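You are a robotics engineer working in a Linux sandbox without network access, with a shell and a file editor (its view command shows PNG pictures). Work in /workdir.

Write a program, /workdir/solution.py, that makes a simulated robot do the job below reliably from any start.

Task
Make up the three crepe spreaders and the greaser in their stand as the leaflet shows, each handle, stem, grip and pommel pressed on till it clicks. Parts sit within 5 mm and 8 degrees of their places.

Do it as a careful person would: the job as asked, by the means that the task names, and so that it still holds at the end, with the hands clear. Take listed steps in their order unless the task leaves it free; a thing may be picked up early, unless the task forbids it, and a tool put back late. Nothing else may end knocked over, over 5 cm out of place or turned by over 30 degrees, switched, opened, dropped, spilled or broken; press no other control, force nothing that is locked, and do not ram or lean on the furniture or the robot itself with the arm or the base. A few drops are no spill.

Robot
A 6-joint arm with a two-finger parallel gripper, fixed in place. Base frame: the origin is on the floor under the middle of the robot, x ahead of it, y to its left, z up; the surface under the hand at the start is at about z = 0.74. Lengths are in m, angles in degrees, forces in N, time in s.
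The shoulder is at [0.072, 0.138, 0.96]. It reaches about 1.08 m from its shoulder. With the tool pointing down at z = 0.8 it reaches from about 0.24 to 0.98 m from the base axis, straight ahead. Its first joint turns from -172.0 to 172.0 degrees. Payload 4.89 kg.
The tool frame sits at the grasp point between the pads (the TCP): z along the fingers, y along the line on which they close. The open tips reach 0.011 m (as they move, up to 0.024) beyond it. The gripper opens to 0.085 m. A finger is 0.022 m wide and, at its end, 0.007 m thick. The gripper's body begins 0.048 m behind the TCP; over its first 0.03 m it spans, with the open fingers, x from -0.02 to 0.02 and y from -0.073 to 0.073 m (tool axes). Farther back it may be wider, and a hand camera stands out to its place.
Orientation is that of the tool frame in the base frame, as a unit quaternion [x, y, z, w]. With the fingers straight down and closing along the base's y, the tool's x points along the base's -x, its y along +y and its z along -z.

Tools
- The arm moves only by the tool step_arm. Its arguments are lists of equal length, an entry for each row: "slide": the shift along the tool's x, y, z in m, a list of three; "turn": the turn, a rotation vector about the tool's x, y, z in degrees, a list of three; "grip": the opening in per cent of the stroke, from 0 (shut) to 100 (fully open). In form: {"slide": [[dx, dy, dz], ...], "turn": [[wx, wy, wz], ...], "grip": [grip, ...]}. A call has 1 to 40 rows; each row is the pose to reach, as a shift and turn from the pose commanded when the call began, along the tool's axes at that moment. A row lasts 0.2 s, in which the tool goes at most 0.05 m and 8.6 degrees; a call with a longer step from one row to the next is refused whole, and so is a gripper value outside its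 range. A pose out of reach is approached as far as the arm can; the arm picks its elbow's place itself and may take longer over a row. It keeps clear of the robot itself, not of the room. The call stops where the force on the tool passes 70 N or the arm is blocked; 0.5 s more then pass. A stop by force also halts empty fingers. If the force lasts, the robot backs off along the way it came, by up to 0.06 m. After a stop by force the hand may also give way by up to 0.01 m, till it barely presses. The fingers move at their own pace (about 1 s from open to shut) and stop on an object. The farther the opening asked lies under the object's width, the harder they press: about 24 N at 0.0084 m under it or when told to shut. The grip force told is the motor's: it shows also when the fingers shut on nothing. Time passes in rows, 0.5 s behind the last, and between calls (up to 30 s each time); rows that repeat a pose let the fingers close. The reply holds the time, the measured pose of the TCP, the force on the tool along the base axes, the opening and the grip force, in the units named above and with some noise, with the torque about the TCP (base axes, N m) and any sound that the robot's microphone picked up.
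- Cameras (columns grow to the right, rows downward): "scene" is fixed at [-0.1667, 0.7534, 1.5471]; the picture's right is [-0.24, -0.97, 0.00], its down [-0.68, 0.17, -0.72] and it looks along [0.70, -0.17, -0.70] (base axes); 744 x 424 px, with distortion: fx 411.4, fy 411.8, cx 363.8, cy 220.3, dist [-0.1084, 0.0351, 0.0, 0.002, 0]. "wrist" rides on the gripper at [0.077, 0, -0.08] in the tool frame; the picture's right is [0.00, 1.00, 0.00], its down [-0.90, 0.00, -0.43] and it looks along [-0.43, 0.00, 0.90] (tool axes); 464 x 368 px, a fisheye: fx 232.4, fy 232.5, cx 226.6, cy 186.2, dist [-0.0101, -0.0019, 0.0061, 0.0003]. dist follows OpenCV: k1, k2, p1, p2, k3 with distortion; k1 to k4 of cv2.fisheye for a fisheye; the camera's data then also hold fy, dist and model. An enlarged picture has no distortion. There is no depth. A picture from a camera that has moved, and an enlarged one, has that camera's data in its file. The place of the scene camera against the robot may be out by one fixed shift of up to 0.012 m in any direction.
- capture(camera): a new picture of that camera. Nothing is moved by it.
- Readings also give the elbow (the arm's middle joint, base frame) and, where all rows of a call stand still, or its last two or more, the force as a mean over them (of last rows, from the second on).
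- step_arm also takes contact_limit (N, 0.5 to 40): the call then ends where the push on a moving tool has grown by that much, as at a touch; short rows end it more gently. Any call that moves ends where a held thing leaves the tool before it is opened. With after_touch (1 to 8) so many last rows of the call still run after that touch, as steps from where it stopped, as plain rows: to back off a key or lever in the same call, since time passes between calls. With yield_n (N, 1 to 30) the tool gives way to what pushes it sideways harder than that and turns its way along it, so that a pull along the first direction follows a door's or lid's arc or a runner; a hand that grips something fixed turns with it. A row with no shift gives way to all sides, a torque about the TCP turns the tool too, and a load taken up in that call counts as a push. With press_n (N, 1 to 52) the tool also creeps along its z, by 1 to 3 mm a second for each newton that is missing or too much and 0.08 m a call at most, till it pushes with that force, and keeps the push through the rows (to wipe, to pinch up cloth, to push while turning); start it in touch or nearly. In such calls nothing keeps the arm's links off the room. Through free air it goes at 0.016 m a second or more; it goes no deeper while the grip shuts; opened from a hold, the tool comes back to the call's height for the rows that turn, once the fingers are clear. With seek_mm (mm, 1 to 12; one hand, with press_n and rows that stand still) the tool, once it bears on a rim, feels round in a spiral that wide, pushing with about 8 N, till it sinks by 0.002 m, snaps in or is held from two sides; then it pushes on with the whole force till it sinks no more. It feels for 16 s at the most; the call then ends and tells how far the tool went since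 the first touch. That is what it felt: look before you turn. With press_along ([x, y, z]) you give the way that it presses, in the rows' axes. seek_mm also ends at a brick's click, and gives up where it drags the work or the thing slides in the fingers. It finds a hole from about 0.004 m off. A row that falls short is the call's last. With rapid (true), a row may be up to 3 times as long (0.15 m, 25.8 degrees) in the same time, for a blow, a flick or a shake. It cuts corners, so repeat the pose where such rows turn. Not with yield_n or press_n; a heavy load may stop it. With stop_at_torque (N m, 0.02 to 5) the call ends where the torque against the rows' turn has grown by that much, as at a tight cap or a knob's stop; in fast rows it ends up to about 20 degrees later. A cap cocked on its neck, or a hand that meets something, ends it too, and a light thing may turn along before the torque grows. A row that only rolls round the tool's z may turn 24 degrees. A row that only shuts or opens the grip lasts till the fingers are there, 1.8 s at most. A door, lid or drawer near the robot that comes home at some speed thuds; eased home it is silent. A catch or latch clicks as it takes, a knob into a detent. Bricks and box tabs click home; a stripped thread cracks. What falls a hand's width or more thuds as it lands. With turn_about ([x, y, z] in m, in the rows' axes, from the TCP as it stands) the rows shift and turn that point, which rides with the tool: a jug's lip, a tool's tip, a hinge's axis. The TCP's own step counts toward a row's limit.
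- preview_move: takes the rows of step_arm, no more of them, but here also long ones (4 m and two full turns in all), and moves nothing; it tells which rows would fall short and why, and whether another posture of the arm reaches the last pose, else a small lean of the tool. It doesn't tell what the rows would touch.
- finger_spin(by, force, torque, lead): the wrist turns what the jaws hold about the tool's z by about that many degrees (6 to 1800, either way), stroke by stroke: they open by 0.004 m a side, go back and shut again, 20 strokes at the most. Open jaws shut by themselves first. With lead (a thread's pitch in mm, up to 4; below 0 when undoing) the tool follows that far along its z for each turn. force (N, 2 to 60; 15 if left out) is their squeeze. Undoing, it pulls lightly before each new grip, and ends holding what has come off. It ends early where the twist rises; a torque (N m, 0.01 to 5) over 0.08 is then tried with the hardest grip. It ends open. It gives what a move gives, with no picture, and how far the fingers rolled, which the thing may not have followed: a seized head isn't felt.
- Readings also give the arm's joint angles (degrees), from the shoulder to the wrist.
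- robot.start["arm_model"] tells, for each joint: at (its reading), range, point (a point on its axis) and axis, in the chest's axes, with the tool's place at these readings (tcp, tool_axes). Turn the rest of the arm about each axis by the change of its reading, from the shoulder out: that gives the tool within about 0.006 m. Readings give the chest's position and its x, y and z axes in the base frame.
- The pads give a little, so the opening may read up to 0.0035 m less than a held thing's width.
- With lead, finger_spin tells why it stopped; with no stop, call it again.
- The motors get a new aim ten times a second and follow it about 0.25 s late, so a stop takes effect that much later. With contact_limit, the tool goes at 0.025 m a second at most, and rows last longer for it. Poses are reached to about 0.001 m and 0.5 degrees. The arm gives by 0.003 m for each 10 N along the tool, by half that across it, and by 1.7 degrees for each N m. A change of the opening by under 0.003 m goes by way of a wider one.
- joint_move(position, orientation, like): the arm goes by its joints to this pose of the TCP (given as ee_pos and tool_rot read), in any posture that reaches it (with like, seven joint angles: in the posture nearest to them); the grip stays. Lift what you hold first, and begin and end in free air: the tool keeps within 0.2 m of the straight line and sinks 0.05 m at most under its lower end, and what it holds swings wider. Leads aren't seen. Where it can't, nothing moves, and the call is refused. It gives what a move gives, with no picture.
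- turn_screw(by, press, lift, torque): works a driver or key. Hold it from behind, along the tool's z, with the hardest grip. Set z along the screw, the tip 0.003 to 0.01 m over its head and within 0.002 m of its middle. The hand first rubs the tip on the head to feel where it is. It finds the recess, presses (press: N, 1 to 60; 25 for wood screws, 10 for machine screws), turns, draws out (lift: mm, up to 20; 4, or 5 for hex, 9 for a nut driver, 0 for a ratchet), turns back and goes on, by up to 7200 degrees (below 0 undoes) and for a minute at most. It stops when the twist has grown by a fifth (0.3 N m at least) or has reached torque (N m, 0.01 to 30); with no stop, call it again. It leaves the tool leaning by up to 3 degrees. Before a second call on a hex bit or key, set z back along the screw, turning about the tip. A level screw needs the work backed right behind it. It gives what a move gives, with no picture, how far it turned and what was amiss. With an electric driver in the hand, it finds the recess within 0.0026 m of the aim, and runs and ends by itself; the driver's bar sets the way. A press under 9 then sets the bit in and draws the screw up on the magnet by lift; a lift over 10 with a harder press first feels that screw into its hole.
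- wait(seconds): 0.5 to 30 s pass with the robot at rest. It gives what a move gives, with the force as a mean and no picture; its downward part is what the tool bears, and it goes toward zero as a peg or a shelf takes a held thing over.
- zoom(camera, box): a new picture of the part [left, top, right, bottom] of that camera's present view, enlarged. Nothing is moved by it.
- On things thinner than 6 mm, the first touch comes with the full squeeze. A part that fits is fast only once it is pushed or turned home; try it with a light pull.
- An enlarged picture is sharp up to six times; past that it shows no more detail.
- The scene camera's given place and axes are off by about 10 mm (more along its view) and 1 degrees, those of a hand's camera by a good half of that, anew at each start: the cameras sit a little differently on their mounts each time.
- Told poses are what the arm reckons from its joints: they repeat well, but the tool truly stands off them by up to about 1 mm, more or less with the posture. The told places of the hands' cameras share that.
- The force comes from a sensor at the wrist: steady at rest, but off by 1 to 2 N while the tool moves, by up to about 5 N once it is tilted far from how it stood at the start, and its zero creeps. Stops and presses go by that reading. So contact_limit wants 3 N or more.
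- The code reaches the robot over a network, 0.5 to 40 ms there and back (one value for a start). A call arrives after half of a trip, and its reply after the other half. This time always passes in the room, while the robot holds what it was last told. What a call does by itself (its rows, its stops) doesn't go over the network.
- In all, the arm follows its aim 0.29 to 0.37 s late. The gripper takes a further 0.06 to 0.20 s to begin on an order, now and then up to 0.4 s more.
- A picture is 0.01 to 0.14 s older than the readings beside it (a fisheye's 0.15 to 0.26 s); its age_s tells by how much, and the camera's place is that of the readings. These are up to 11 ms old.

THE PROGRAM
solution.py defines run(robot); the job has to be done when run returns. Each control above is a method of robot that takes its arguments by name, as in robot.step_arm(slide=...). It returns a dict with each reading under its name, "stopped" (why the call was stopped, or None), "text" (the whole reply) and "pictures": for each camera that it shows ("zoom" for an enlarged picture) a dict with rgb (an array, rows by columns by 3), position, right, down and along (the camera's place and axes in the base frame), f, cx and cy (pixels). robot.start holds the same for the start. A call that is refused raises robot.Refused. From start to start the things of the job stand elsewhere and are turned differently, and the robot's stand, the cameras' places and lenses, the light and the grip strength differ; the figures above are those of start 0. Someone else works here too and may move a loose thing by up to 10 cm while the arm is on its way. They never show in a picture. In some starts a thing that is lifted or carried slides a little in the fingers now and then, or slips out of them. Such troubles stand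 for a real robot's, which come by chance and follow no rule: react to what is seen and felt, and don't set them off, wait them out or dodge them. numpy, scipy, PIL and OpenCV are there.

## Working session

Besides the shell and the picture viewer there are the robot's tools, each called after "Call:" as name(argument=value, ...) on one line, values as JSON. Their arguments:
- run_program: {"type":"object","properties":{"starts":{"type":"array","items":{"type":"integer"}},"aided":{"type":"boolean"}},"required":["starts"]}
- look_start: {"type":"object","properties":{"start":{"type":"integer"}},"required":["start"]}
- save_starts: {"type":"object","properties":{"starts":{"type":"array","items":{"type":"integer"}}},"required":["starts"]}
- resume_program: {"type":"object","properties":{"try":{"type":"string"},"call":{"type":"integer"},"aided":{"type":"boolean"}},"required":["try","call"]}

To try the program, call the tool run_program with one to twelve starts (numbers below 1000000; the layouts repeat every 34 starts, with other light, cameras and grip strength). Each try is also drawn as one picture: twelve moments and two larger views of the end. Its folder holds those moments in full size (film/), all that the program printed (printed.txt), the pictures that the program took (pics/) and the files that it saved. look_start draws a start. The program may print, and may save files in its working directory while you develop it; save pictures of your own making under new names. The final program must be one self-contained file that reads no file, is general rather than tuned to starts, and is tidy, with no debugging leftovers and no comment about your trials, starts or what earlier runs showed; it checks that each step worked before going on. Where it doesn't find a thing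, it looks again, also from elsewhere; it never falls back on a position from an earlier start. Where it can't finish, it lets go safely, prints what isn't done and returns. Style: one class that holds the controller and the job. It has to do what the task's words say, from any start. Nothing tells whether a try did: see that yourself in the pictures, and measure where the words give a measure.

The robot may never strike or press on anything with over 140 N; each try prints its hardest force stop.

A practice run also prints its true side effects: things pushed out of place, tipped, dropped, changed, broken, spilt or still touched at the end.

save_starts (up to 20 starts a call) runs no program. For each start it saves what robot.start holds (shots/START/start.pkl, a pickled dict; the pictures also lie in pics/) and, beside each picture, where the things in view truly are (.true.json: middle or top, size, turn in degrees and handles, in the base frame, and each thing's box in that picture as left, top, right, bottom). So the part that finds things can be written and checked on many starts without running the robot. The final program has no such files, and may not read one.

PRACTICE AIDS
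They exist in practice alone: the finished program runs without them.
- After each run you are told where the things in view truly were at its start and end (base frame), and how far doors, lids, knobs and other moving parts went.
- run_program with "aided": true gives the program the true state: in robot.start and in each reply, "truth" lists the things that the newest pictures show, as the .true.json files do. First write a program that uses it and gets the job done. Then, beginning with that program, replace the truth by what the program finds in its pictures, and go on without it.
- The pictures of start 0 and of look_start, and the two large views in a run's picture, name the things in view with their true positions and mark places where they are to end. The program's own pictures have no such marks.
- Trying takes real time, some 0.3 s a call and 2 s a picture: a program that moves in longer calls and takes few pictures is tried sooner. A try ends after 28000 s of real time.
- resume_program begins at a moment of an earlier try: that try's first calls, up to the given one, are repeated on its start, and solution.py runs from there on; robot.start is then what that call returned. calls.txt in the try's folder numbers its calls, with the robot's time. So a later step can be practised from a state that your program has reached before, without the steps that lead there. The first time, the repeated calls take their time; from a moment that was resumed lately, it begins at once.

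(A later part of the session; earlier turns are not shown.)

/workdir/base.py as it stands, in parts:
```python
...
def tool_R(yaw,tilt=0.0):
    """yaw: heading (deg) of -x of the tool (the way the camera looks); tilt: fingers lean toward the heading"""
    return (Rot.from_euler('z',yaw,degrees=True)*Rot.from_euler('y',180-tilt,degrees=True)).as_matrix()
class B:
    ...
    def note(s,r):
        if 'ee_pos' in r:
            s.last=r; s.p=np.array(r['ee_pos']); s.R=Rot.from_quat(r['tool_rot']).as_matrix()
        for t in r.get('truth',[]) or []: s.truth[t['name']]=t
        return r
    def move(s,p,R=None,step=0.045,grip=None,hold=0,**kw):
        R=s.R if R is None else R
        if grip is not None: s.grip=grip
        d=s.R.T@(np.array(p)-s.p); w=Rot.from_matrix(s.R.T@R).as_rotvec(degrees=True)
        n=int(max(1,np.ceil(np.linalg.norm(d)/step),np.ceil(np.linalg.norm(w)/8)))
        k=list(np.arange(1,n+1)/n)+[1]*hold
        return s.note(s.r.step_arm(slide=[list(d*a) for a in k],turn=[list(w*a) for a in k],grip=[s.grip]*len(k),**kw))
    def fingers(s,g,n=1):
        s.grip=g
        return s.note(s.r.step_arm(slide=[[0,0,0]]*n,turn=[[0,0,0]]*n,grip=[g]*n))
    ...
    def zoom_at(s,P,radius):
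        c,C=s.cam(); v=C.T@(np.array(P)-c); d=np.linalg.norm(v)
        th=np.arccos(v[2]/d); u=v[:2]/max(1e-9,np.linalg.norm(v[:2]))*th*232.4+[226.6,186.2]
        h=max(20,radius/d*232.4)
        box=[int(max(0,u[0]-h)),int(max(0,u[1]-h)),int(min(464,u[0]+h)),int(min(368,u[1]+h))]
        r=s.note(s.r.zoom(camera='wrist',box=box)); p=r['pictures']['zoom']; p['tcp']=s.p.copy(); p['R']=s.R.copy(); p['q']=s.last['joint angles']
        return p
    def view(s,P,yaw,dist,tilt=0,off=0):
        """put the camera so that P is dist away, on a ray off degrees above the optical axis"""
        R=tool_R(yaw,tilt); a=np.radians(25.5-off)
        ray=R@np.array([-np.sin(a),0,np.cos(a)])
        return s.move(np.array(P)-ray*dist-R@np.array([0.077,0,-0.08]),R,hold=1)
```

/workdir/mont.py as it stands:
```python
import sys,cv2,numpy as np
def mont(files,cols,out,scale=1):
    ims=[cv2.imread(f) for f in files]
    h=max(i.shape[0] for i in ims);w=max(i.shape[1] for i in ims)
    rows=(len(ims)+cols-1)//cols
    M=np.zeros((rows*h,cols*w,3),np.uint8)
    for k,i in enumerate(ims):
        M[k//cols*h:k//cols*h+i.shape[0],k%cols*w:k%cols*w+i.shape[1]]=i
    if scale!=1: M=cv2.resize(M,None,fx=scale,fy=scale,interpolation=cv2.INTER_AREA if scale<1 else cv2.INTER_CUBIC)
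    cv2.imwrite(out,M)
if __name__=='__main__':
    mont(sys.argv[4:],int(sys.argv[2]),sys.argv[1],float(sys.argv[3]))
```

Call:
run_program(starts=[0], aided=true)

```text
start 0: the program ran to its end; ended at 47 s after 44 calls; force stops 0; side effects: none; picture: runs/005_start0/film.png
truly, at the start (base frame, m): spreader stand middle [0.544, 0.544, 0.756], turned 69.0 degrees; short spreader bar middle [0.303, 0.715, 0.76], turned -71.0 degrees; medium spreader bar middle [0.392, 0.707, 0.76], turned 131.0 degrees; long spreader bar middle [0.305, 0.879, 0.76], turned -137.0 degrees; felt puck middle [0.953, 0.511, 0.754], turned 173.0 degrees; short spreader handle middle [0.86, 0.406, 0.81], turned -45.0 degrees; red grip middle [0.947, 0.303, 0.757], turned 115.0 degrees; medium spreader handle middle [0.778, 0.488, 0.822], turned -45.0 degrees; green grip middle [0.659, 0.216, 0.757], turned -118.0 degrees; long spreader handle middle [0.819, 0.447, 0.835], turned -45.0 degrees; blue grip middle [0.783, 0.288, 0.757], turned 156.0 degrees; greaser stem middle [0.904, 0.362, 0.797], turned -45.0 degrees; black pommel middle [0.705, 0.3, 0.756], turned 51.0 degrees
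truly, at the end (base frame, m): spreader stand middle [0.544, 0.544, 0.756], turned 69.0 degrees; short spreader bar middle [0.303, 0.715, 0.76], turned -71.0 degrees; medium spreader bar middle [0.392, 0.707, 0.76], turned 131.0 degrees; long spreader bar middle [0.305, 0.879, 0.76], turned -137.0 degrees; felt puck middle [0.953, 0.511, 0.754], turned 173.0 degrees; medium spreader handle middle [0.778, 0.488, 0.822], turned -45.0 degrees; green grip middle [0.659, 0.216, 0.757], turned -118.0 degrees; long spreader handle middle [0.819, 0.447, 0.835], turned -45.0 degrees; blue grip middle [0.783, 0.288, 0.757], turned 156.0 degrees; black pommel middle [0.705, 0.3, 0.756], turned 51.0 degrees; spreader leaflet middle [0.644, 0.977, 0.873], turned -45.0 degrees
.3] None
d [-0.71  0.71  0.  ] err [ 0.2 -0.7  0.3] [ 0.21  0.09 -0.08] dt 0.8 [-0.3, -0.3, -0.3] None
d [ 0. -0. 10.] err [ 0.1 -0.8  0.6] [ 0.21  0.09 -0.08] dt 0.8 [0.3, -0.1, 0.7] None
d [ 0. -0. 10.] err [ 0.4 -0.8  1. ] [ 0.21  0.09 -0.08] dt 0.8 [0.2, 0.4, 0.2] None
d [ 0. -0. 10.] err [ 0.2 -0.9  0.5] [ 0.21  0.09 -0.08] dt 0.8 [0.1, 0.1, 0.3] None
d [-0.35 -0.35  0.  ] err [-0.3 -0.9  0.7] [ 0.21  0.09 -0.08] dt 0.8 [0.2, 0.1, 0.1] None
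d [ 0.35  0.35 -0.  ] err [ 0.2 -0.9  0.7] [ 0.21  0.09 -0.08] dt 0.8 [0.2, -0.1, 0.2] None
d [ 0.35  0.35 -0.  ] err [-0.2 -0.5  0.6] [ 0.21  0.09 -0.08] dt 0.8 [-0.2, 0.4, -0.1] None
d [ 0.35  0.35 -0.  ] err [ 0.3 -0.5  0.5] [ 0.21  0.09 -0.08] dt 0.8 [0.0, 0.1, 0.0] None
d [ 0.35 -0.35 -0.  ] err [ 0.3 -0.1  0.5] [ 0.21  0.09 -0.08] dt 0.8 [0.3, -0.1, 0.1] None
d [ 0.35 -0.35 -0.  ] err [ 0.2 -0.3  0.7] [ 0.21  0.09 -0.08] dt 0.8 [-0.2, 0.2, 0.0] None
d [ 0. -0. 20.] err [ 0.  -0.5  0.6] [ 0.21  0.09 -0.08] dt 0.8 [-0.1, -0.1, -0.1] None
d [ -0.   0. -20.] err [-0.1 -0.4  0.8] [ 0.15 -0.06 -0.08] dt 0.8 [0.1, 0.0, -0.1] None
d [  0.71   0.71 -30.  ] err [-0.4 -0.3  0.1] [ 0.15 -0.06 -0.08] dt 0.8 [0.2, 0.3, -0.5] None
d [ 0. -0. 30.] err [-0.1 -0.2  0.3] [ 0.21  0.09 -0.08] dt 2.2 [0.0, 0.1, 0.0] None
d [ -0.   0. -30.] err [-0.5 -0.5  0.6] [ 0.26 -0.02 -0.08] dt 2.2 [0.0, -0.1, 0.0] None
d [ 0. -0. 30.] err [-0.4 -0.4  0.5] [ 0.21  0.09 -0.08] dt 2.2 [-0.2, 0.6, 0.0] None
d [ -0.   0. -30.] err [-0.4 -0.6  0.3] [ 0.26 -0.02 -0.08] dt 1.8 [0.2, -0.2, -0.1] None
d [ 0. -0. 30.] err [-0.2 -0.5  0.8] [ 0.21  0.09 -0.08] dt 1.9 [-0.2, -0.1, -0.2] None
d [ -0.   0. -30.] err [-0.4 -0.4  0.3] [ 0.26 -0.02  0.09] dt 0.8 [-0.5, 0.2, -0.3] None
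d [0. 0. 0.] err [-0.4 -0.4  0.2] [ 0.21  0.09 -0.21] dt 0.8 [-0.1, 0.3, 0.0] None
d [0. 0. 0.] err [-0.4 -0.4  0.2] [ 0.21  0.09 -0.1 ] dt 0.8 [0.3, 0.2, -0.1] None
d [0. 0. 0.] err [-0.4 -0.4  0.2] [ 0.21  0.09 -0.11] dt 0.8 [0.3, 0.1, 0.1] None
d [0. 0. 0.] err [-0.4 -0.4  0.3] [ 0.21  0.09 -0.08] dt 0.8 [0.3, -0.1, -0.4] None
d [-14.14 155.56   0.  ] err [-0.6 -0.4  0.9] [-0.09 -0.07 -0.21] dt 2.4 [-0.1, 0.0, -0.3] None
0.0852
d [0. 0. 0.] err [-0.6 -0.2  1.1] [-0.13 -0.1   0.05] dt 4.1 [-0.2, 0.0, -0.4] None
0.0852
d [0. 0. 0.] err [-0.6 -0.2  1.1] [-0.13 -0.1   0.05] dt 2.6 [0.1, 0.2, -0.3] None
0.0295
d [0. 0. 0.] err [-0.6 -0.2  1.1] [-0.13 -0.1   0.05] dt 2.5 [0.1, -0.5, -0.4] None
0.0
d [0. 0. 0.] err [-0.6  0.   0.1] [-0.02 -0.16  0.21] dt 4.1 [0.0, 0.0, 0.0] None
0.0
```

```bash
cd /workdir; head -5 runs/005_start0/printed.txt; F=(runs/005_start0/pics/*zoom.png); python3 mont.py tmp/a.png 2 1 ${F[0]} ${F[2]} ${F[4]} ${F[6]} ${F[8]} ${F[10]}; python3 mont.py tmp/b.png 3 0.8 ${F[1]} ${F[5]} ${F[7]}; grep -l leaflet shots/*/pics/*.true.json
```

```text
d [ 52.4  407.27 133.39] err [-0.7  0.1  0.2] [ 0.11  0.04 -0.08] dt 2.8 [0.1, 0.1, 0.0] None
d [0. 0. 0.] err [-0.5 -0.3  0.3] [ 0.21  0.09 -0.08] dt 0.8 [-0.1, 0.2, 0.3] None
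d [0. 0. 0.] err [-0.5 -0.4  0.3] [ 0.21  0.09 -0.08] dt 1.6 [-0.1, 0.0, -0.5] None
d [-0.71 -0.71  0.  ] err [-0.2 -0.6  0.4] [ 0.21  0.09 -0.08] dt 0.8 [0.1, 0.1, 0.0] None
d [-0.71 -0.71  0.  ] err [ 0.1 -0.8  0.3] [ 0.21  0.09 -0.08] dt 0.8 [-0.1, 0.1, -0.3] None
```

View /workdir/tmp/a.png

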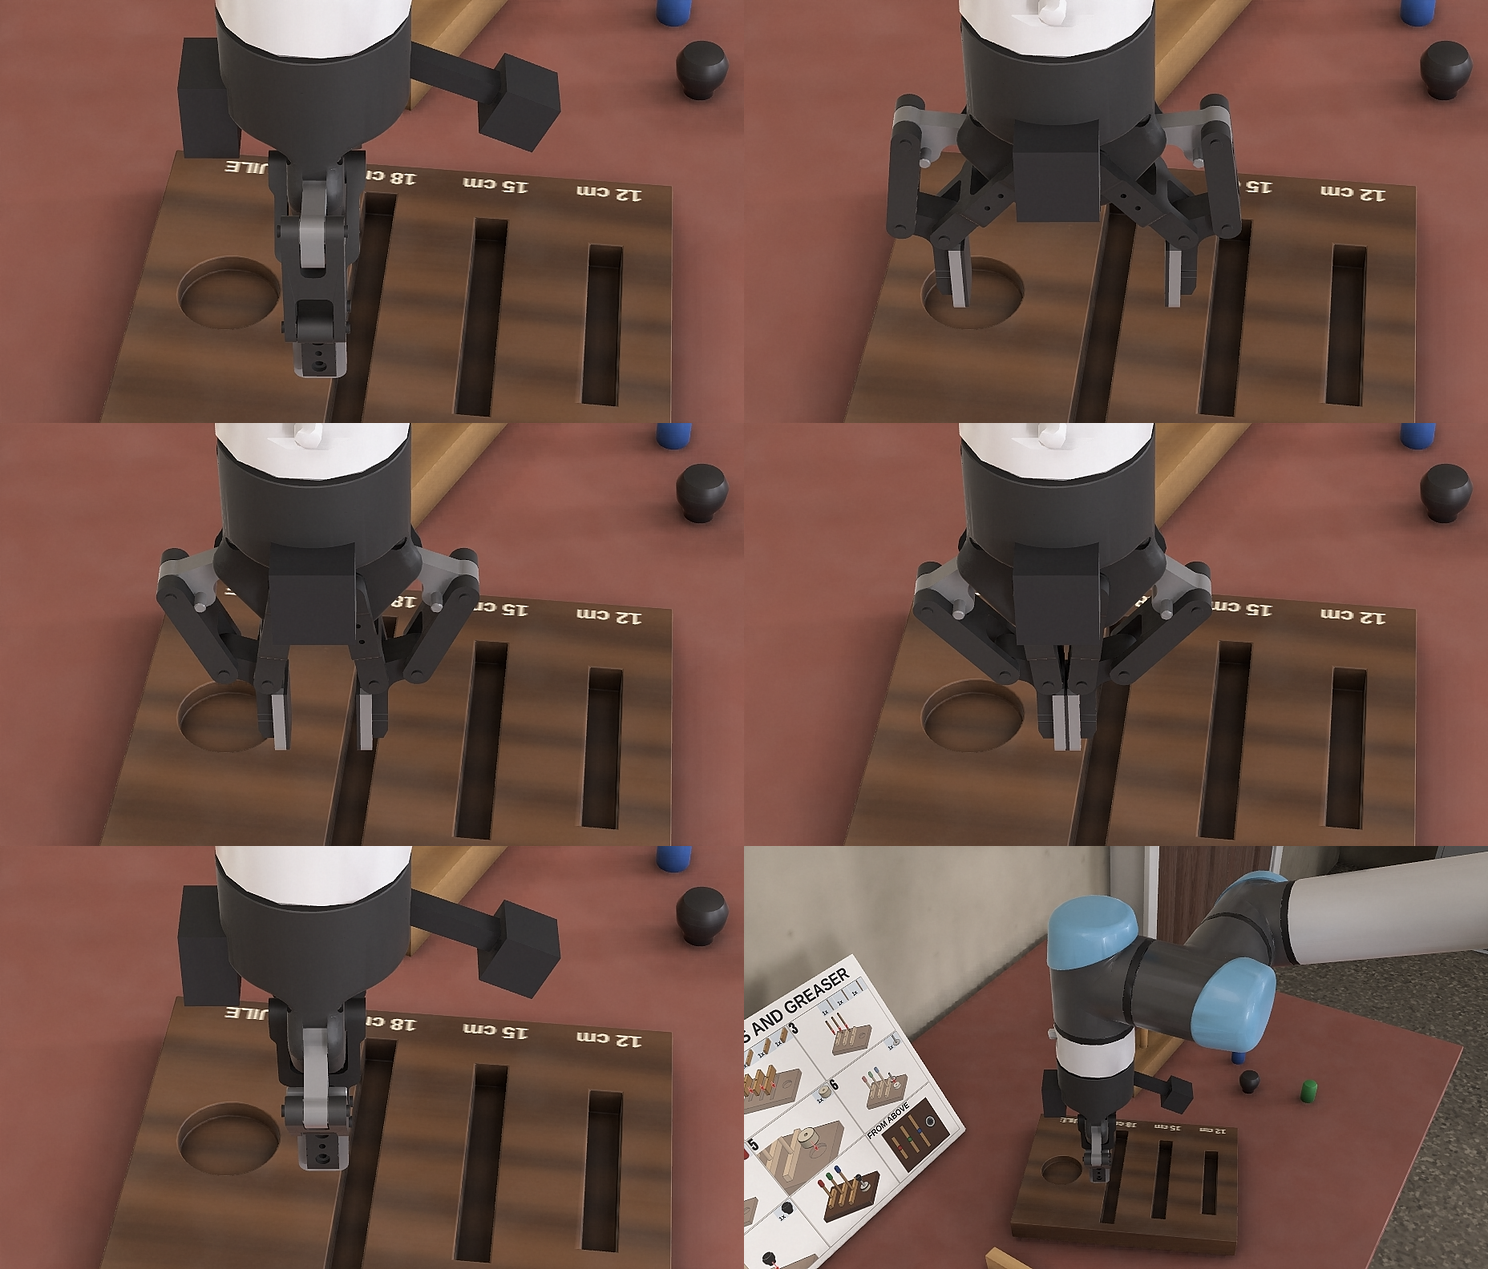

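View /workdir/tmp/b.png

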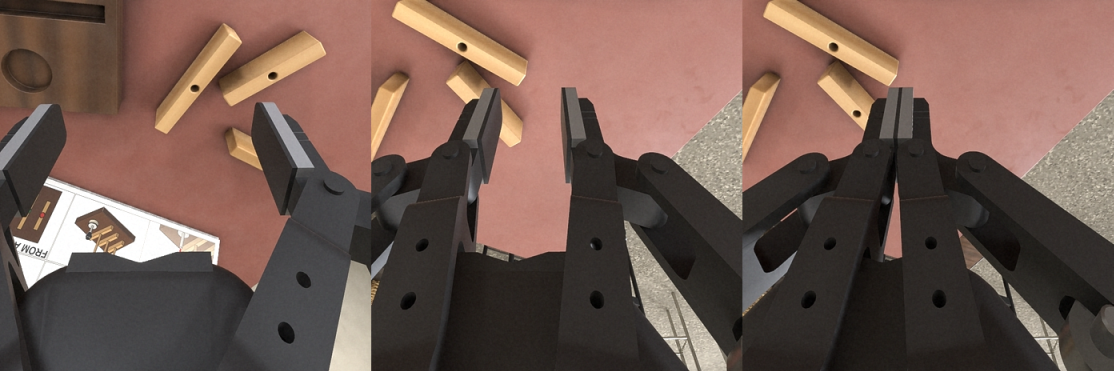

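```bash
cd /workdir; cat > tmp/col.py <<'E'
import pickle,json,numpy as np
np.set_printoptions(precision=2,suppress=True,linewidth=200)
def feat(c):
    l=np.log(np.asarray(c,float)+4); return np.stack([l[...,0]-l[...,1],l[...,1]-l[...,2],l.mean(-1)],-1)
for cam in('scene','wrist'):
  S={}
  for s in range(20):
    d=pickle.load(open(f'shots/{s}/start.pkl','rb')); im=d['pictures'][cam]['rgb']
    T=json.load(open(f'shots/{s}/pics/000_{cam}.true.json'))['things']
    F=feat(im); m=(F[...,0]>0.25)&(F[...,0]<0.75)&(F[...,1]<0.3)&(F[...,0]-F[...,1]>0.15)&(F[...,2]>3.5)
    tab=np.median(F[m],0); S.setdefault('table',[]).append(tab)
    S.setdefault('tablespread lo',[]).append(np.percentile(F[m],5,axis=0)-tab);S.setdefault('tablespread hi',[]).append(np.percentile(F[m],95,axis=0)-tab)
    for t in T:
        l,u,r,b=t['box']; x=(l+r)//2;y=(u+b)//2
        if 3<x<im.shape[1]-3 and 3<y<im.shape[0]-3:
            k=t['name'].split()[-1] if 'grip' not in t['name'] else t['name']
            h=12 if k=='stand' else 1
            S.setdefault(k,[]).append(np.median(F[y-h:y+h+1,x-h:x+h+1].reshape(-1,3),0)-tab)
  print(cam)
  for k,v in S.items(): print(f'{k:16s}',len(v),np.percentile(v,10,axis=0),np.median(v,0),np.percentile(v,90,axis=0))
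  print(np.array(S['table']).T)
E
python3 tmp/col.py; python3 mont.py tmp/a.png 5 0.8 shots/{1,2,3,4,5,9,10,14,15,16,17,18,19,12,13}/pics/000_wrist.png;  python3 mont.py tmp/c.png 2 0.8 shots/{15,16,17,18}/pics/000_scene.png
```

```text
Traceback (most recent call last):
  File "/workdir/tmp/col.py", line 14, in <module>
    l,u,r,b=t['box']; x=(l+r)//2;y=(u+b)//2
            ~^^^^^^^
KeyError: 'box'
```

View /workdir/tmp/a.png

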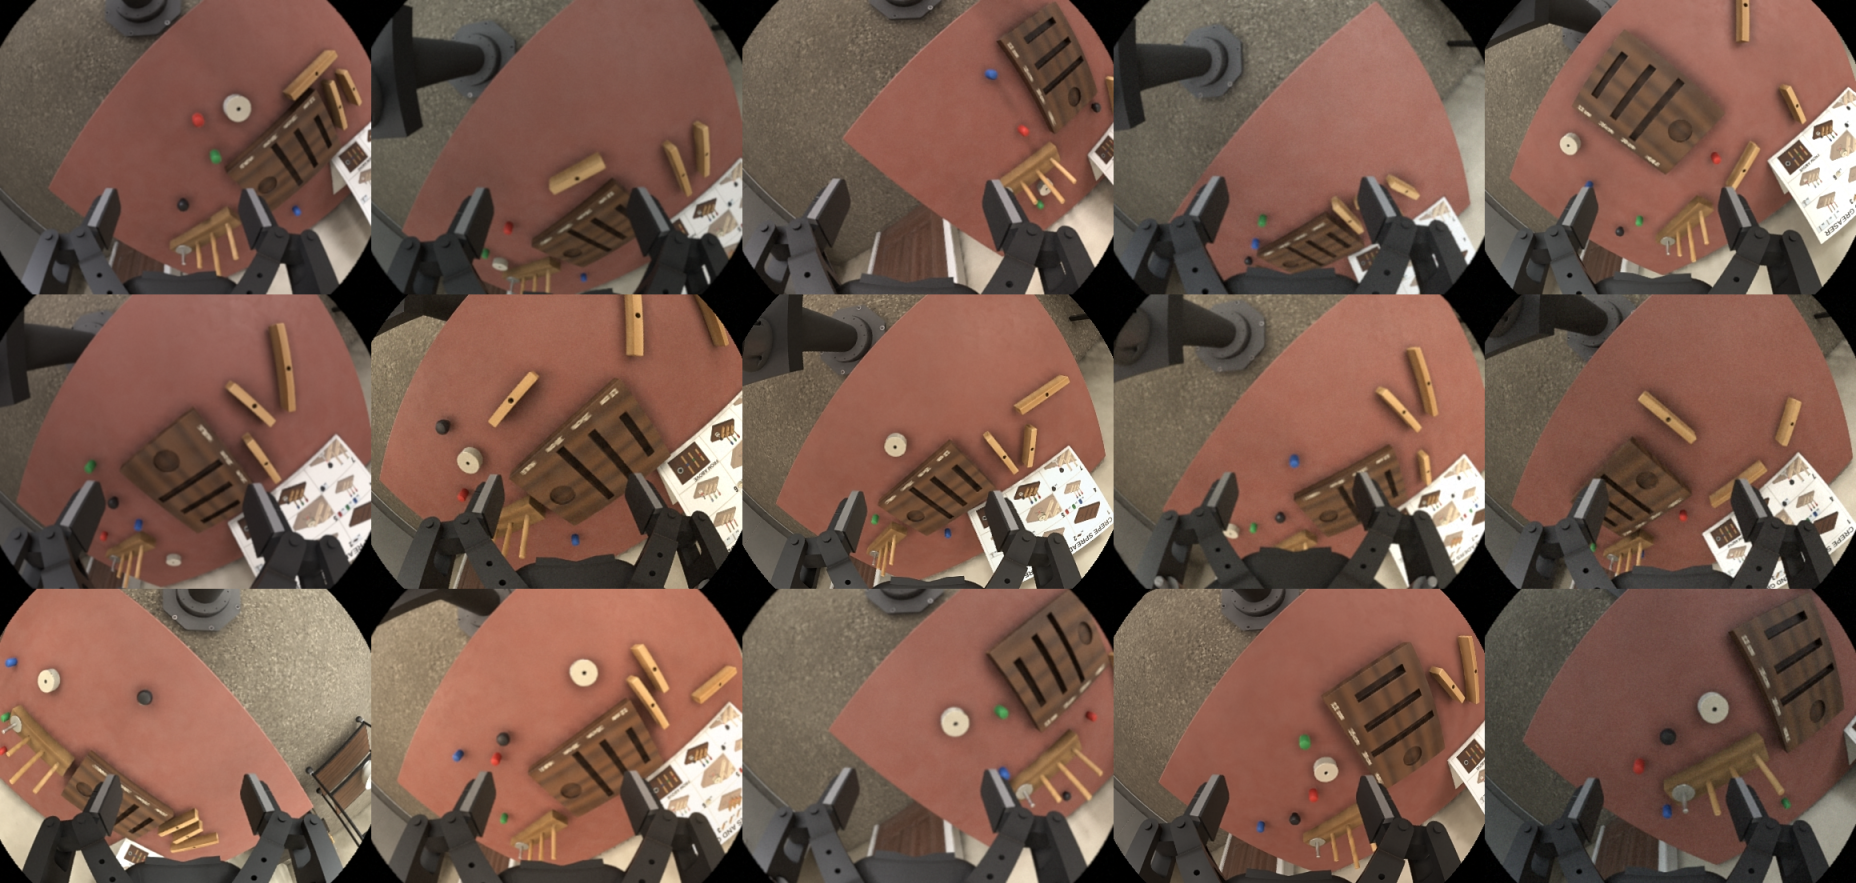

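View /workdir/tmp/c.png

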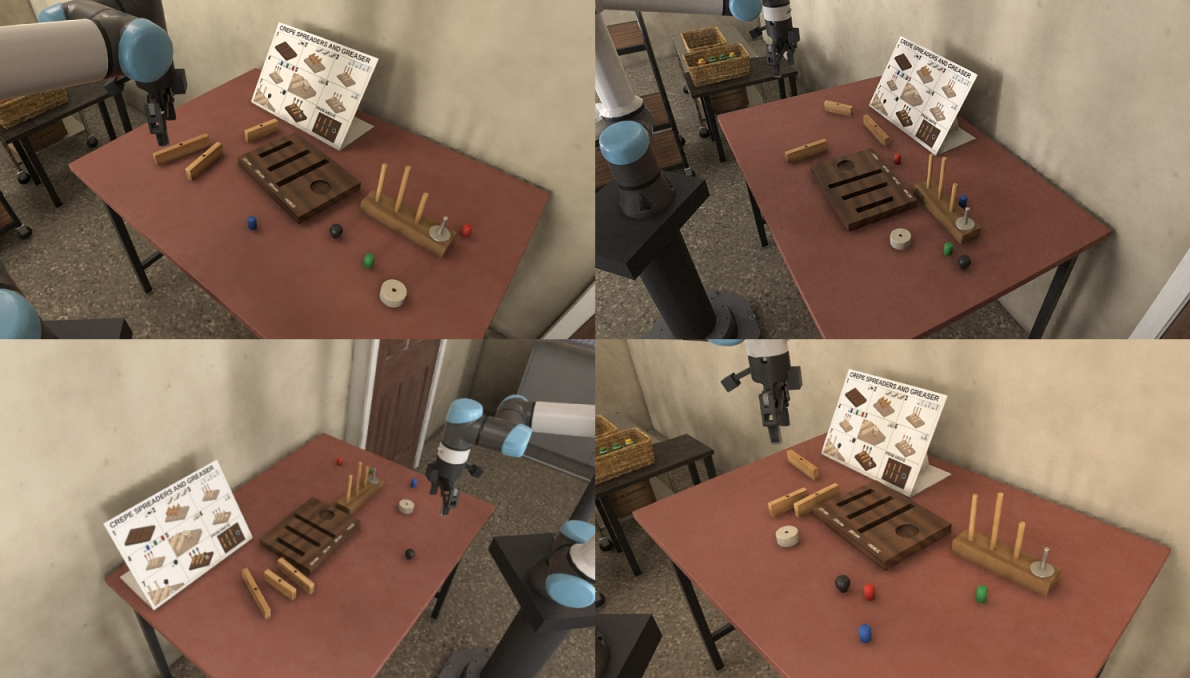

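```bash
cd /workdir; sed -i "s/    for t in T:/    for t in [t for t in T if 'box' in t]:/" tmp/col.py; python3 tmp/col.py; python3 - <<'E'
import pickle,numpy as np,json
from scipy.spatial.transform import Rotation as Rot
np.set_printoptions(precision=3,suppress=True,linewidth=200)
for s in range(20):
    d=pickle.load(open(f'shots/{s}/start.pkl','rb')); w=d['pictures']['wrist']; R=Rot.from_quat(d['tool_rot']).as_matrix()
    T=json.load(open(f'shots/{s}/pics/000_scene.true.json'))['things']
    far=[(t['name'].replace('spreader ',''),round(float(np.hypot(t['centre'][0]-0.06,t['centre'][1])),3)) for t in T]
    print(s,R.T@(w['position']-d['ee_pos']),R.T@w['along'],R.T@w['right'],w['cx'],w['cy'],d['arm_model']['point'][0],[f for f in far if f[1]>0.89 ])
E
```

```text
scene
table            20 [0.39 0.12 4.3 ] [0.46 0.16 4.42] [0.49 0.2  4.55]
tablespread lo   20 [-0.05 -0.05 -0.3 ] [-0.05 -0.03 -0.25] [-0.04 -0.02 -0.2 ]
tablespread hi   20 [0.03 0.03 0.12] [0.04 0.04 0.15] [0.05 0.05 0.21]
stand            20 [-0.14  0.12 -0.45] [-0.12  0.15 -0.38] [-0.12  0.17 -0.25]
bar              60 [-0.19  0.22 -0.23] [-0.14  0.28  0.26] [-0.05  0.35  0.47]
puck             20 [-0.37 -0.02  0.57] [-0.36 -0.    0.61] [-0.34  0.01  0.64]
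handle           59 [-0.19  0.2   0.09] [-0.16  0.25  0.3 ] [-0.12  0.29  0.42]
red grip         20 [ 0.55 -0.02 -0.46] [ 0.64 -0.   -0.31] [ 0.69  0.05 -0.13]
green grip       20 [-1.1   0.37 -0.61] [-1.06  0.42 -0.26] [-1.03  0.46 -0.05]
blue grip        20 [-0.86 -0.68 -0.49] [-0.83 -0.66 -0.21] [-0.8  -0.64 -0.03]
stem             20 [-0.37 -0.06 -0.02] [-0.32 -0.04  0.17] [-0.23  0.02  0.39]
pommel           20 [-0.39 -0.14 -0.85] [-0.36 -0.11 -0.63] [-0.33 -0.07 -0.5 ]
block            5 [-0.14  0.27 -0.27] [-0.13  0.3  -0.22] [-0.09  0.34  0.01]
[[0.44 0.43 0.37 0.45 0.4  0.46 0.49 0.41 0.45 0.35 0.46 0.46 0.48 0.42 0.49 0.48 0.46 0.47 0.5  0.43]
 [0.13 0.13 0.12 0.14 0.13 0.19 0.19 0.11 0.13 0.08 0.2  0.18 0.19 0.13 0.2  0.21 0.19 0.19 0.23 0.15]
 [4.3  4.38 4.42 4.29 4.55 4.53 4.27 4.32 4.33 4.42 4.42 4.36 4.44 4.32 4.53 4.42 4.37 4.53 4.6  4.55]]
wrist
table            20 [0.38 0.11 4.52] [0.42 0.15 4.66] [0.45 0.19 4.8 ]
tablespread lo   20 [-0.06 -0.04 -0.32] [-0.05 -0.03 -0.26] [-0.04 -0.02 -0.23]
tablespread hi   20 [0.03 0.03 0.08] [0.04 0.04 0.11] [0.05 0.04 0.15]
stand            20 [-0.18  0.05 -0.59] [-0.13  0.13 -0.37] [-0.1   0.15 -0.27]
bar              44 [-0.37 -0.12 -2.44] [-0.15  0.26 -0.08] [-0.04  0.34  0.36]
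puck             18 [-0.36 -0.01 -0.19] [-0.34  0.    0.54] [-0.33  0.04  0.58]
handle           54 [-0.19  0.18  0.01] [-0.15  0.25  0.26] [-0.1   0.31  0.43]
green grip       18 [-1.07  0.33 -0.4 ] [-1.02  0.39 -0.17] [-0.97  0.44  0.08]
pommel           16 [-0.38 -0.14 -0.82] [-0.36 -0.11 -0.59] [-0.33 -0.08 -0.49]
red grip         15 [ 0.55 -0.04 -0.53] [ 0.62  0.   -0.19] [0.71 0.05 0.04]
blue grip        18 [-0.82 -0.66 -0.43] [-0.8  -0.63 -0.14] [-0.77 -0.62  0.07]
stem             15 [-0.35 -0.05 -0.15] [-0.3  -0.02  0.16] [-0.12  0.05  0.32]
block            5 [-0.12  0.29 -0.2 ] [-0.11  0.3  -0.17] [-0.11  0.31 -0.17]
[[0.41 0.42 0.39 0.45 0.38 0.41 0.45 0.38 0.39 0.43 0.44 0.44 0.46 0.38 0.44 0.43 0.42 0.41 0.45 0.42]
 [0.12 0.12 0.13 0.15 0.12 0.14 0.17 0.08 0.1  0.12 0.2  0.16 0.18 0.11 0.18 0.18 0.17 0.17 0.21 0.15]
 [4.73 4.52 4.54 4.65 4.8  4.75 4.48 4.68 4.67 4.6  4.66 4.61 4.63 4.42 4.7  4.78 4.59 4.88 4.86 4.73]]
0 [ 0.077 -0.    -0.08 ] [-0.431  0.001  0.902] [ 0.001  1.    -0.001] 226.6 186.2 [0.06, 0.0, 0.0] [('long bar', 0.913), ('felt puck', 1.029), ('short handle', 0.897), ('red grip', 0.937), ('greaser stem', 0.918)]
1 [ 0.077  0.    -0.08 ] [-0.429 -0.001  0.903] [-0.002  1.     0.   ] 226.6 186.2 [0.06, 0.0, 0.0] [('short handle', 0.9), ('blue grip', 0.985), ('greaser stem', 0.929)]
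2 [ 0.077  0.    -0.08 ] [-0.432 -0.     0.902] [-0.001  1.     0.   ] 226.6 186.2 [0.06, 0.0, 0.0] [('blue grip', 0.908)]
3 [ 0.077 -0.    -0.08 ] [-0.431 -0.     0.902] [0.002 1.    0.001] 226.6 186.2 [0.06, 0.0, 0.0] [('short bar', 0.908), ('medium bar', 0.911), ('felt puck', 0.979), ('green grip', 1.05), ('greaser stem', 0.896)]
4 [ 0.077 -0.    -0.08 ] [-0.428  0.001  0.904] [-0.001  1.    -0.001] 226.6 186.2 [0.06, 0.0, 0.0] [('felt puck', 1.005), ('short handle', 0.905), ('greaser stem', 0.945)]
5 [ 0.077 -0.    -0.08 ] [-0.428  0.     0.904] [ 0.  1. -0.] 226.6 186.2 [0.06, 0.0, 0.0] [('short handle', 0.898), ('greaser stem', 0.926)]
6 [ 0.078 -0.    -0.08 ] [-0.432  0.001  0.902] [ 0.002  1.    -0.001] 226.6 186.2 [0.06, 0.0, 0.0] [('felt puck', 0.898), ('black pommel', 0.964)]
7 [ 0.077 -0.    -0.08 ] [-0.429  0.     0.903] [-0.  1. -0.] 226.6 186.2 [0.06, 0.0, 0.0] []
8 [ 0.076 -0.    -0.08 ] [-0.429 -0.001  0.903] [-0.     1.     0.001] 226.6 186.2 [0.06, 0.0, 0.0] [('red grip', 0.957), ('green grip', 0.909)]
9 [ 0.077  0.    -0.08 ] [-0.431 -0.001  0.902] [-0.001  1.     0.001] 226.6 186.2 [0.06, 0.0, 0.0] []
10 [ 0.077  0.    -0.08 ] [-0.429 -0.001  0.903] [0.    1.    0.002] 226.6 186.2 [0.06, 0.0, 0.0] []
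11 [ 0.076  0.    -0.08 ] [-0.431 -0.     0.902] [0.001 1.    0.001] 226.6 186.2 [0.06, 0.0, 0.0] [('green grip', 0.937)]
12 [ 0.077 -0.    -0.08 ] [-0.429 -0.002  0.903] [-0.     1.     0.002] 226.6 186.2 [0.06, 0.0, 0.0] [('greaser stem', 0.894)]
13 [ 0.077  0.    -0.08 ] [-0.43   0.001  0.903] [-0.     1.    -0.001] 226.6 186.2 [0.06, 0.0, 0.0] [('green grip', 1.003)]
14 [ 0.077  0.001 -0.08 ] [-0.43  -0.     0.903] [0.001 1.    0.   ] 226.6 186.2 [0.06, 0.0, 0.0] []
15 [ 0.077  0.    -0.079] [-0.431 -0.001  0.902] [0.001 1.    0.001] 226.6 186.2 [0.06, 0.0, 0.0] [('red grip', 0.955)]
16 [ 0.077  0.    -0.08 ] [-0.431 -0.002  0.902] [-0.001  1.     0.002] 226.6 186.2 [0.06, 0.0, 0.0] [('blue grip', 0.912), ('greaser stem', 0.898), ('black pommel', 0.898)]
17 [ 0.077  0.    -0.08 ] [-0.43  -0.002  0.903] [-0.     1.     0.002] 226.6 186.2 [0.06, 0.0, 0.0] [('long bar', 0.924), ('red grip', 0.935)]
18 [ 0.077  0.    -0.08 ] [-0.432 -0.001  0.902] [-0.001  1.     0.001] 226.6 186.2 [0.06, 0.0, 0.0] [('short handle', 0.895), ('greaser stem', 0.927)]
19 [ 0.077 -0.    -0.08 ] [-0.429  0.     0.903] [ 0.001  1.    -0.   ] 226.6 186.2 [0.06, 0.0, 0.0] [('black pommel', 1.017)]
```

```bash
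cd /workdir; cat base.py > solution.py; cat >> solution.py <<'E'
np.set_printoptions(precision=2,suppress=True,linewidth=160)
def scene_zoom(robot,P,h=60):
    c=robot.start['pictures']['scene']; v=np.array([c['right'],c['down'],c['along']])@(np.array(P)-c['position']); x=v[:2]/v[2]; r2=x@x
    u=x*(1+c['dist'][0]*r2+c['dist'][1]*r2*r2)*c['f']+[c['cx'],c['cy']]
    return robot.zoom(camera='scene',box=[int(u[0]-h*1.75),int(u[1]-h),int(u[0]+h*1.75),int(u[1]+h)])
def run(robot):
    b=B(robot); T=b.truth; out={}
    def say(r,tag=''):
        print(tag,b.p*1e3,'F',r['wrist_force'],'T',r['wrist_torque'],'w',r['grip_width'],r['grasp_force'],r['stopped'],{k:v for k,v in r.items() if k not in robot.start and 'joints allow' not in k})
    def exact(p,R):
        b.move(p,R); b.move(p,R)
    st=T['spreader stand']; a=np.radians(st['yaw']); S=np.array(st['centre'][:2]); ex=np.array([np.cos(a),np.sin(a)]); ey=np.array([-ex[1],ex[0]])
    b.move([*S,1.05],tool_R(45)); 
    k=0
    for yaw,d,tilt,off in [(45,0.33,0,15),(135,0.33,0,15),(200,0.33,0,20),(45,0.27,20,15),(-45,0.33,0,15),(-100,0.33,0,20)]:
        r=b.view([*S,0.772],yaw,d,tilt,off)
        out[f'stand{k}']=b.zoom_at([*S,0.772],0.15); k+=1
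    def job(name,zg,yaw,opening,target,yaw2,ztouch,press,up=1.0,rad=0.04,look=0):
        P=np.array(T[name]['centre']); R=tool_R(yaw); R2=tool_R(yaw2)
        b.move([*b.p[:2],max(up,b.p[2])]); b.move([*P[:2],up],R,grip=opening)
        exact([*P[:2],zg+0.03],R); exact([*P[:2],zg],R); say(b.fingers(0),name+' shut')
        b.move([*P[:2],up]); b.move([*target,up],R2); exact([*target,ztouch+0.03],R2)
        out[name+' held']=b.zoom_at(b.p+[0,0,P[2]-zg+look],rad); out[name+' wide']=b.zoom_at(b.p+[0,0,-0.03],0.1); scene_zoom(robot,b.p+[0,0,P[2]-zg],40)
        exact([*target,ztouch+0.004],R2)
        r=b.move([*target,ztouch-0.035],R2,step=0.002,contact_limit=4); say(r,'touch')
        if press:
            for i in range(14):
                r=b.note(robot.step_arm(slide=[[0,0,0.001]]*3,turn=[[0,0,0]]*3,grip=[0]*3)); say(r,' push')
                if abs(r['wrist_force'][2])>35: break
            b.note(robot.step_arm(slide=[[0,0,-0.008]]*3,turn=[[0,0,0]]*3,grip=[0]*3)); say(b.last,'back')
        b.fingers(opening); b.move([*b.p[:2],b.p[2]+0.06]); out[name+' after']=b.zoom_at(b.p+[0,0,-0.07],0.06); print(T[name])
    def near(y): return (y-45+90)%180-90+45
    for nm,x in(('long',0.022),('medium',-0.045),('short',-0.112)):
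        n=nm+' spreader bar'
        job(n,0.788,near(T[n]['yaw']+90),50,S+ex*x+ey*0.006,near(st['yaw']+90),0.820,False,0.92,0.09)
    n='long spreader handle'
    job(n,0.918,45,45,np.array(T['long spreader bar']['centre'][:2]),45,T['long spreader bar']['foot_top_z'][1]+0.17,True,1.03,0.025,-0.07)
    job('blue grip',0.77,45,55,np.array(T[n]['centre'][:2]),45,T[n]['foot_top_z'][1]+0.03,True,1.03,0.03)
    job('felt puck',0.772,45,90,S+ex*0.098+ey*0.006,135,0.804,False,1.03,0.04)
    job('greaser stem',0.835,30,45,np.array(T['felt puck']['centre'][:2]),135,T['felt puck']['foot_top_z'][1]+0.075,True,1.03,0.045)
    job('black pommel',0.77,20,70,np.array(T['greaser stem']['centre'][:2]),135,T['greaser stem']['foot_top_z'][1]+0.03,True,1.03,0.03)
    b.move([*b.p[:2],1.05]); b.zoom_at([0.6,0.9,0.8],0.3); print(T)
    pickle.dump(out,open('views.pkl','wb'))
E
```

```text
(no output)
```

Call:
run_program(starts=[14], aided=true)

```text
start 14: the program ran to its end; ended at 295 s after 235 calls; force stops 0; side effects: none; picture: runs/006_start14/film.png
truly, at the start (base frame, m): spreader stand middle [0.552, 0.495, 0.756], turned -45.0 degrees; short spreader bar middle [0.381, 0.755, 0.76], turned -81.0 degrees; medium spreader bar middle [0.404, 0.671, 0.76], turned -46.0 degrees; long spreader bar middle [0.227, 0.769, 0.76], turned -145.0 degrees; felt puck middle [0.379, 0.384, 0.754], turned 171.0 degrees; short spreader handle middle [0.828, 0.288, 0.81], turned -34.0 degrees; red grip middle [0.674, 0.206, 0.757], turned 152.0 degrees; medium spreader handle middle [0.732, 0.352, 0.822], turned -34.0 degrees; green grip middle [0.667, 0.286, 0.757], turned -85.0 degrees; long spreader handle middle [0.78, 0.32, 0.835], turned -34.0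 degrees; blue grip middle [0.74, 0.544, 0.757], turned 70.0 degrees; greaser stem middle [0.88, 0.253, 0.797], turned -34.0 degrees; black pommel middle [0.701, 0.158, 0.756], turned -171.0 degrees
truly, at the end (base frame, m): spreader stand middle [0.551, 0.494, 0.756], turned -45.0 degrees; short spreader bar middle [0.477, 0.579, 0.774], turned -45.0 degrees; medium spreader bar middle [0.524, 0.531, 0.774], turned -45.0 degrees; long spreader bar middle [0.225, 0.769, 0.76], turned -144.0 degrees; felt puck middle [0.626, 0.43, 0.775], turned -99.0 degrees; short spreader handle middle [0.823, 0.291, 0.81], turned -36.0 degrees; red grip middle [0.674, 0.206, 0.757], turned 152.0 degrees; medium spreader handle middle [0.72, 0.352, 0.822], turned -33.0 degrees; green grip middle [0.667, 0.286, 0.757], turned -85.0 degrees; long spreader handle middle [0.226, 0.769, 0.853], turned -33.0 degrees; blue grip middle [0.226, 0.769, 0.931], turned 69.0 degrees; greaser stem middle [0.626, 0.43, 0.81], turned 69.0 degrees; black pommel middle [0.626, 0.43, 0.848], turned -57.0 degrees; drilled block middle [0.801, 0.305, 0.758], turned -34.0 degrees
, 'foot_top_z': [0.831, 0.864]}
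{'spreader stand': {'name': 'spreader stand', 'centre': [0.551, 0.494, 0.756], 'size': [0.3, 0.22, 0.032], 'yaw': -45.0, 'tilt': 0, 'foot_top_z': [0.74, 0.772]}, 'short spreader bar': {'name': 'short spreader bar', 'centre': [0.477, 0.579, 0.774], 'size': [0.018, 0.12, 0.04], 'yaw': -45.0, 'tilt': 0, 'foot_top_z': [0.754, 0.794]}, 'medium spreader bar': {'name': 'medium spreader bar', 'centre': [0.524, 0.531, 0.774], 'size': [0.018, 0.15, 0.04], 'yaw': -45.0, 'tilt': 0, 'foot_top_z': [0.754, 0.794]}, 'long spreader bar': {'name': 'long spreader bar', 'centre': [0.225, 0.769, 0.76], 'size': [0.018, 0.18, 0.04], 'yaw': -144.0, 'tilt': 0, 'foot_top_z': [0.74, 0.78]}, 'felt puck': {'name': 'felt puck', 'centre': [0.626, 0.43, 0.775], 'size': [0.055, 0.055, 0.028], 'yaw': -99.0, 'tilt': 0, 'foot_top_z': [0.761, 0.789]}, 'short spreader handle': {'name': 'short spreader handle', 'centre': [0.823, 0.291, 0.81], 'size': [0.013, 0.013, 0.124], 'yaw': -36.0, 'tilt': 0, 'foot_top_z': [0.748, 0.872]}, 'red grip': {'name': 'red grip', 'centre': [0.674, 0.206, 0.757], 'size': [0.023, 0.023, 0.034], 'yaw': 152.0, 'tilt': 0, 'foot_top_z': [0.74, 0.774]}, 'medium spreader handle': {'name': 'medium spreader handle', 'centre': [0.72, 0.352, 0.822], 'size': [0.013, 0.013, 0.149], 'yaw': -33.0, 'tilt': 8, 'foot_top_z': [0.747, 0.897]}, 'green grip': {'name': 'green grip', 'centre': [0.667, 0.286, 0.757], 'size': [0.023, 0.023, 0.034], 'yaw': -85.0, 'tilt': 0, 'foot_top_z': [0.74, 0.774]}, 'long spreader handle': {'name': 'long spreader handle', 'centre': [0.226, 0.769, 0.853], 'size': [0.013, 0.013, 0.174], 'yaw': -33.0, 'tilt': 0, 'foot_top_z': [0.766, 0.94]}, 'blue grip': {'name': 'blue grip', 'centre': [0.226, 0.769, 0.931], 'size': [0.023, 0.023, 0.034], 'yaw': 69.0, 'tilt': 0, 'foot_top_z':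 [0.914, 0.948]}, 'greaser stem': {'name': 'greaser stem', 'centre': [0.626, 0.43, 0.81], 'size': [0.052, 0.052, 0.074], 'yaw': 69.0, 'tilt': 0, 'foot_top_z': [0.773, 0.847]}, 'black pommel': {'name': 'black pommel', 'centre': [0.626, 0.43, 0.848], 'size': [0.034, 0.034, 0.033], 'yaw': -57.0, 'tilt': 0, 'foot_top_z': [0.831, 0.864]}, 'spreader leaflet': {'name': 'spreader leaflet', 'centre': [0.59, 0.831, 0.873], 'size': [0.42, 0.193, 0.265], 'yaw': -53.0, 'tilt': 0, 'foot_top_z': [0.74, 1.005]}, 'drilled block': {'name': 'drilled block', 'centre': [0.801, 0.305, 0.758], 'size': [0.24, 0.064, 0.036], 'yaw': -34.0, 'tilt': 0, 'foot_top_z': [0.74, 0.776]}}
```

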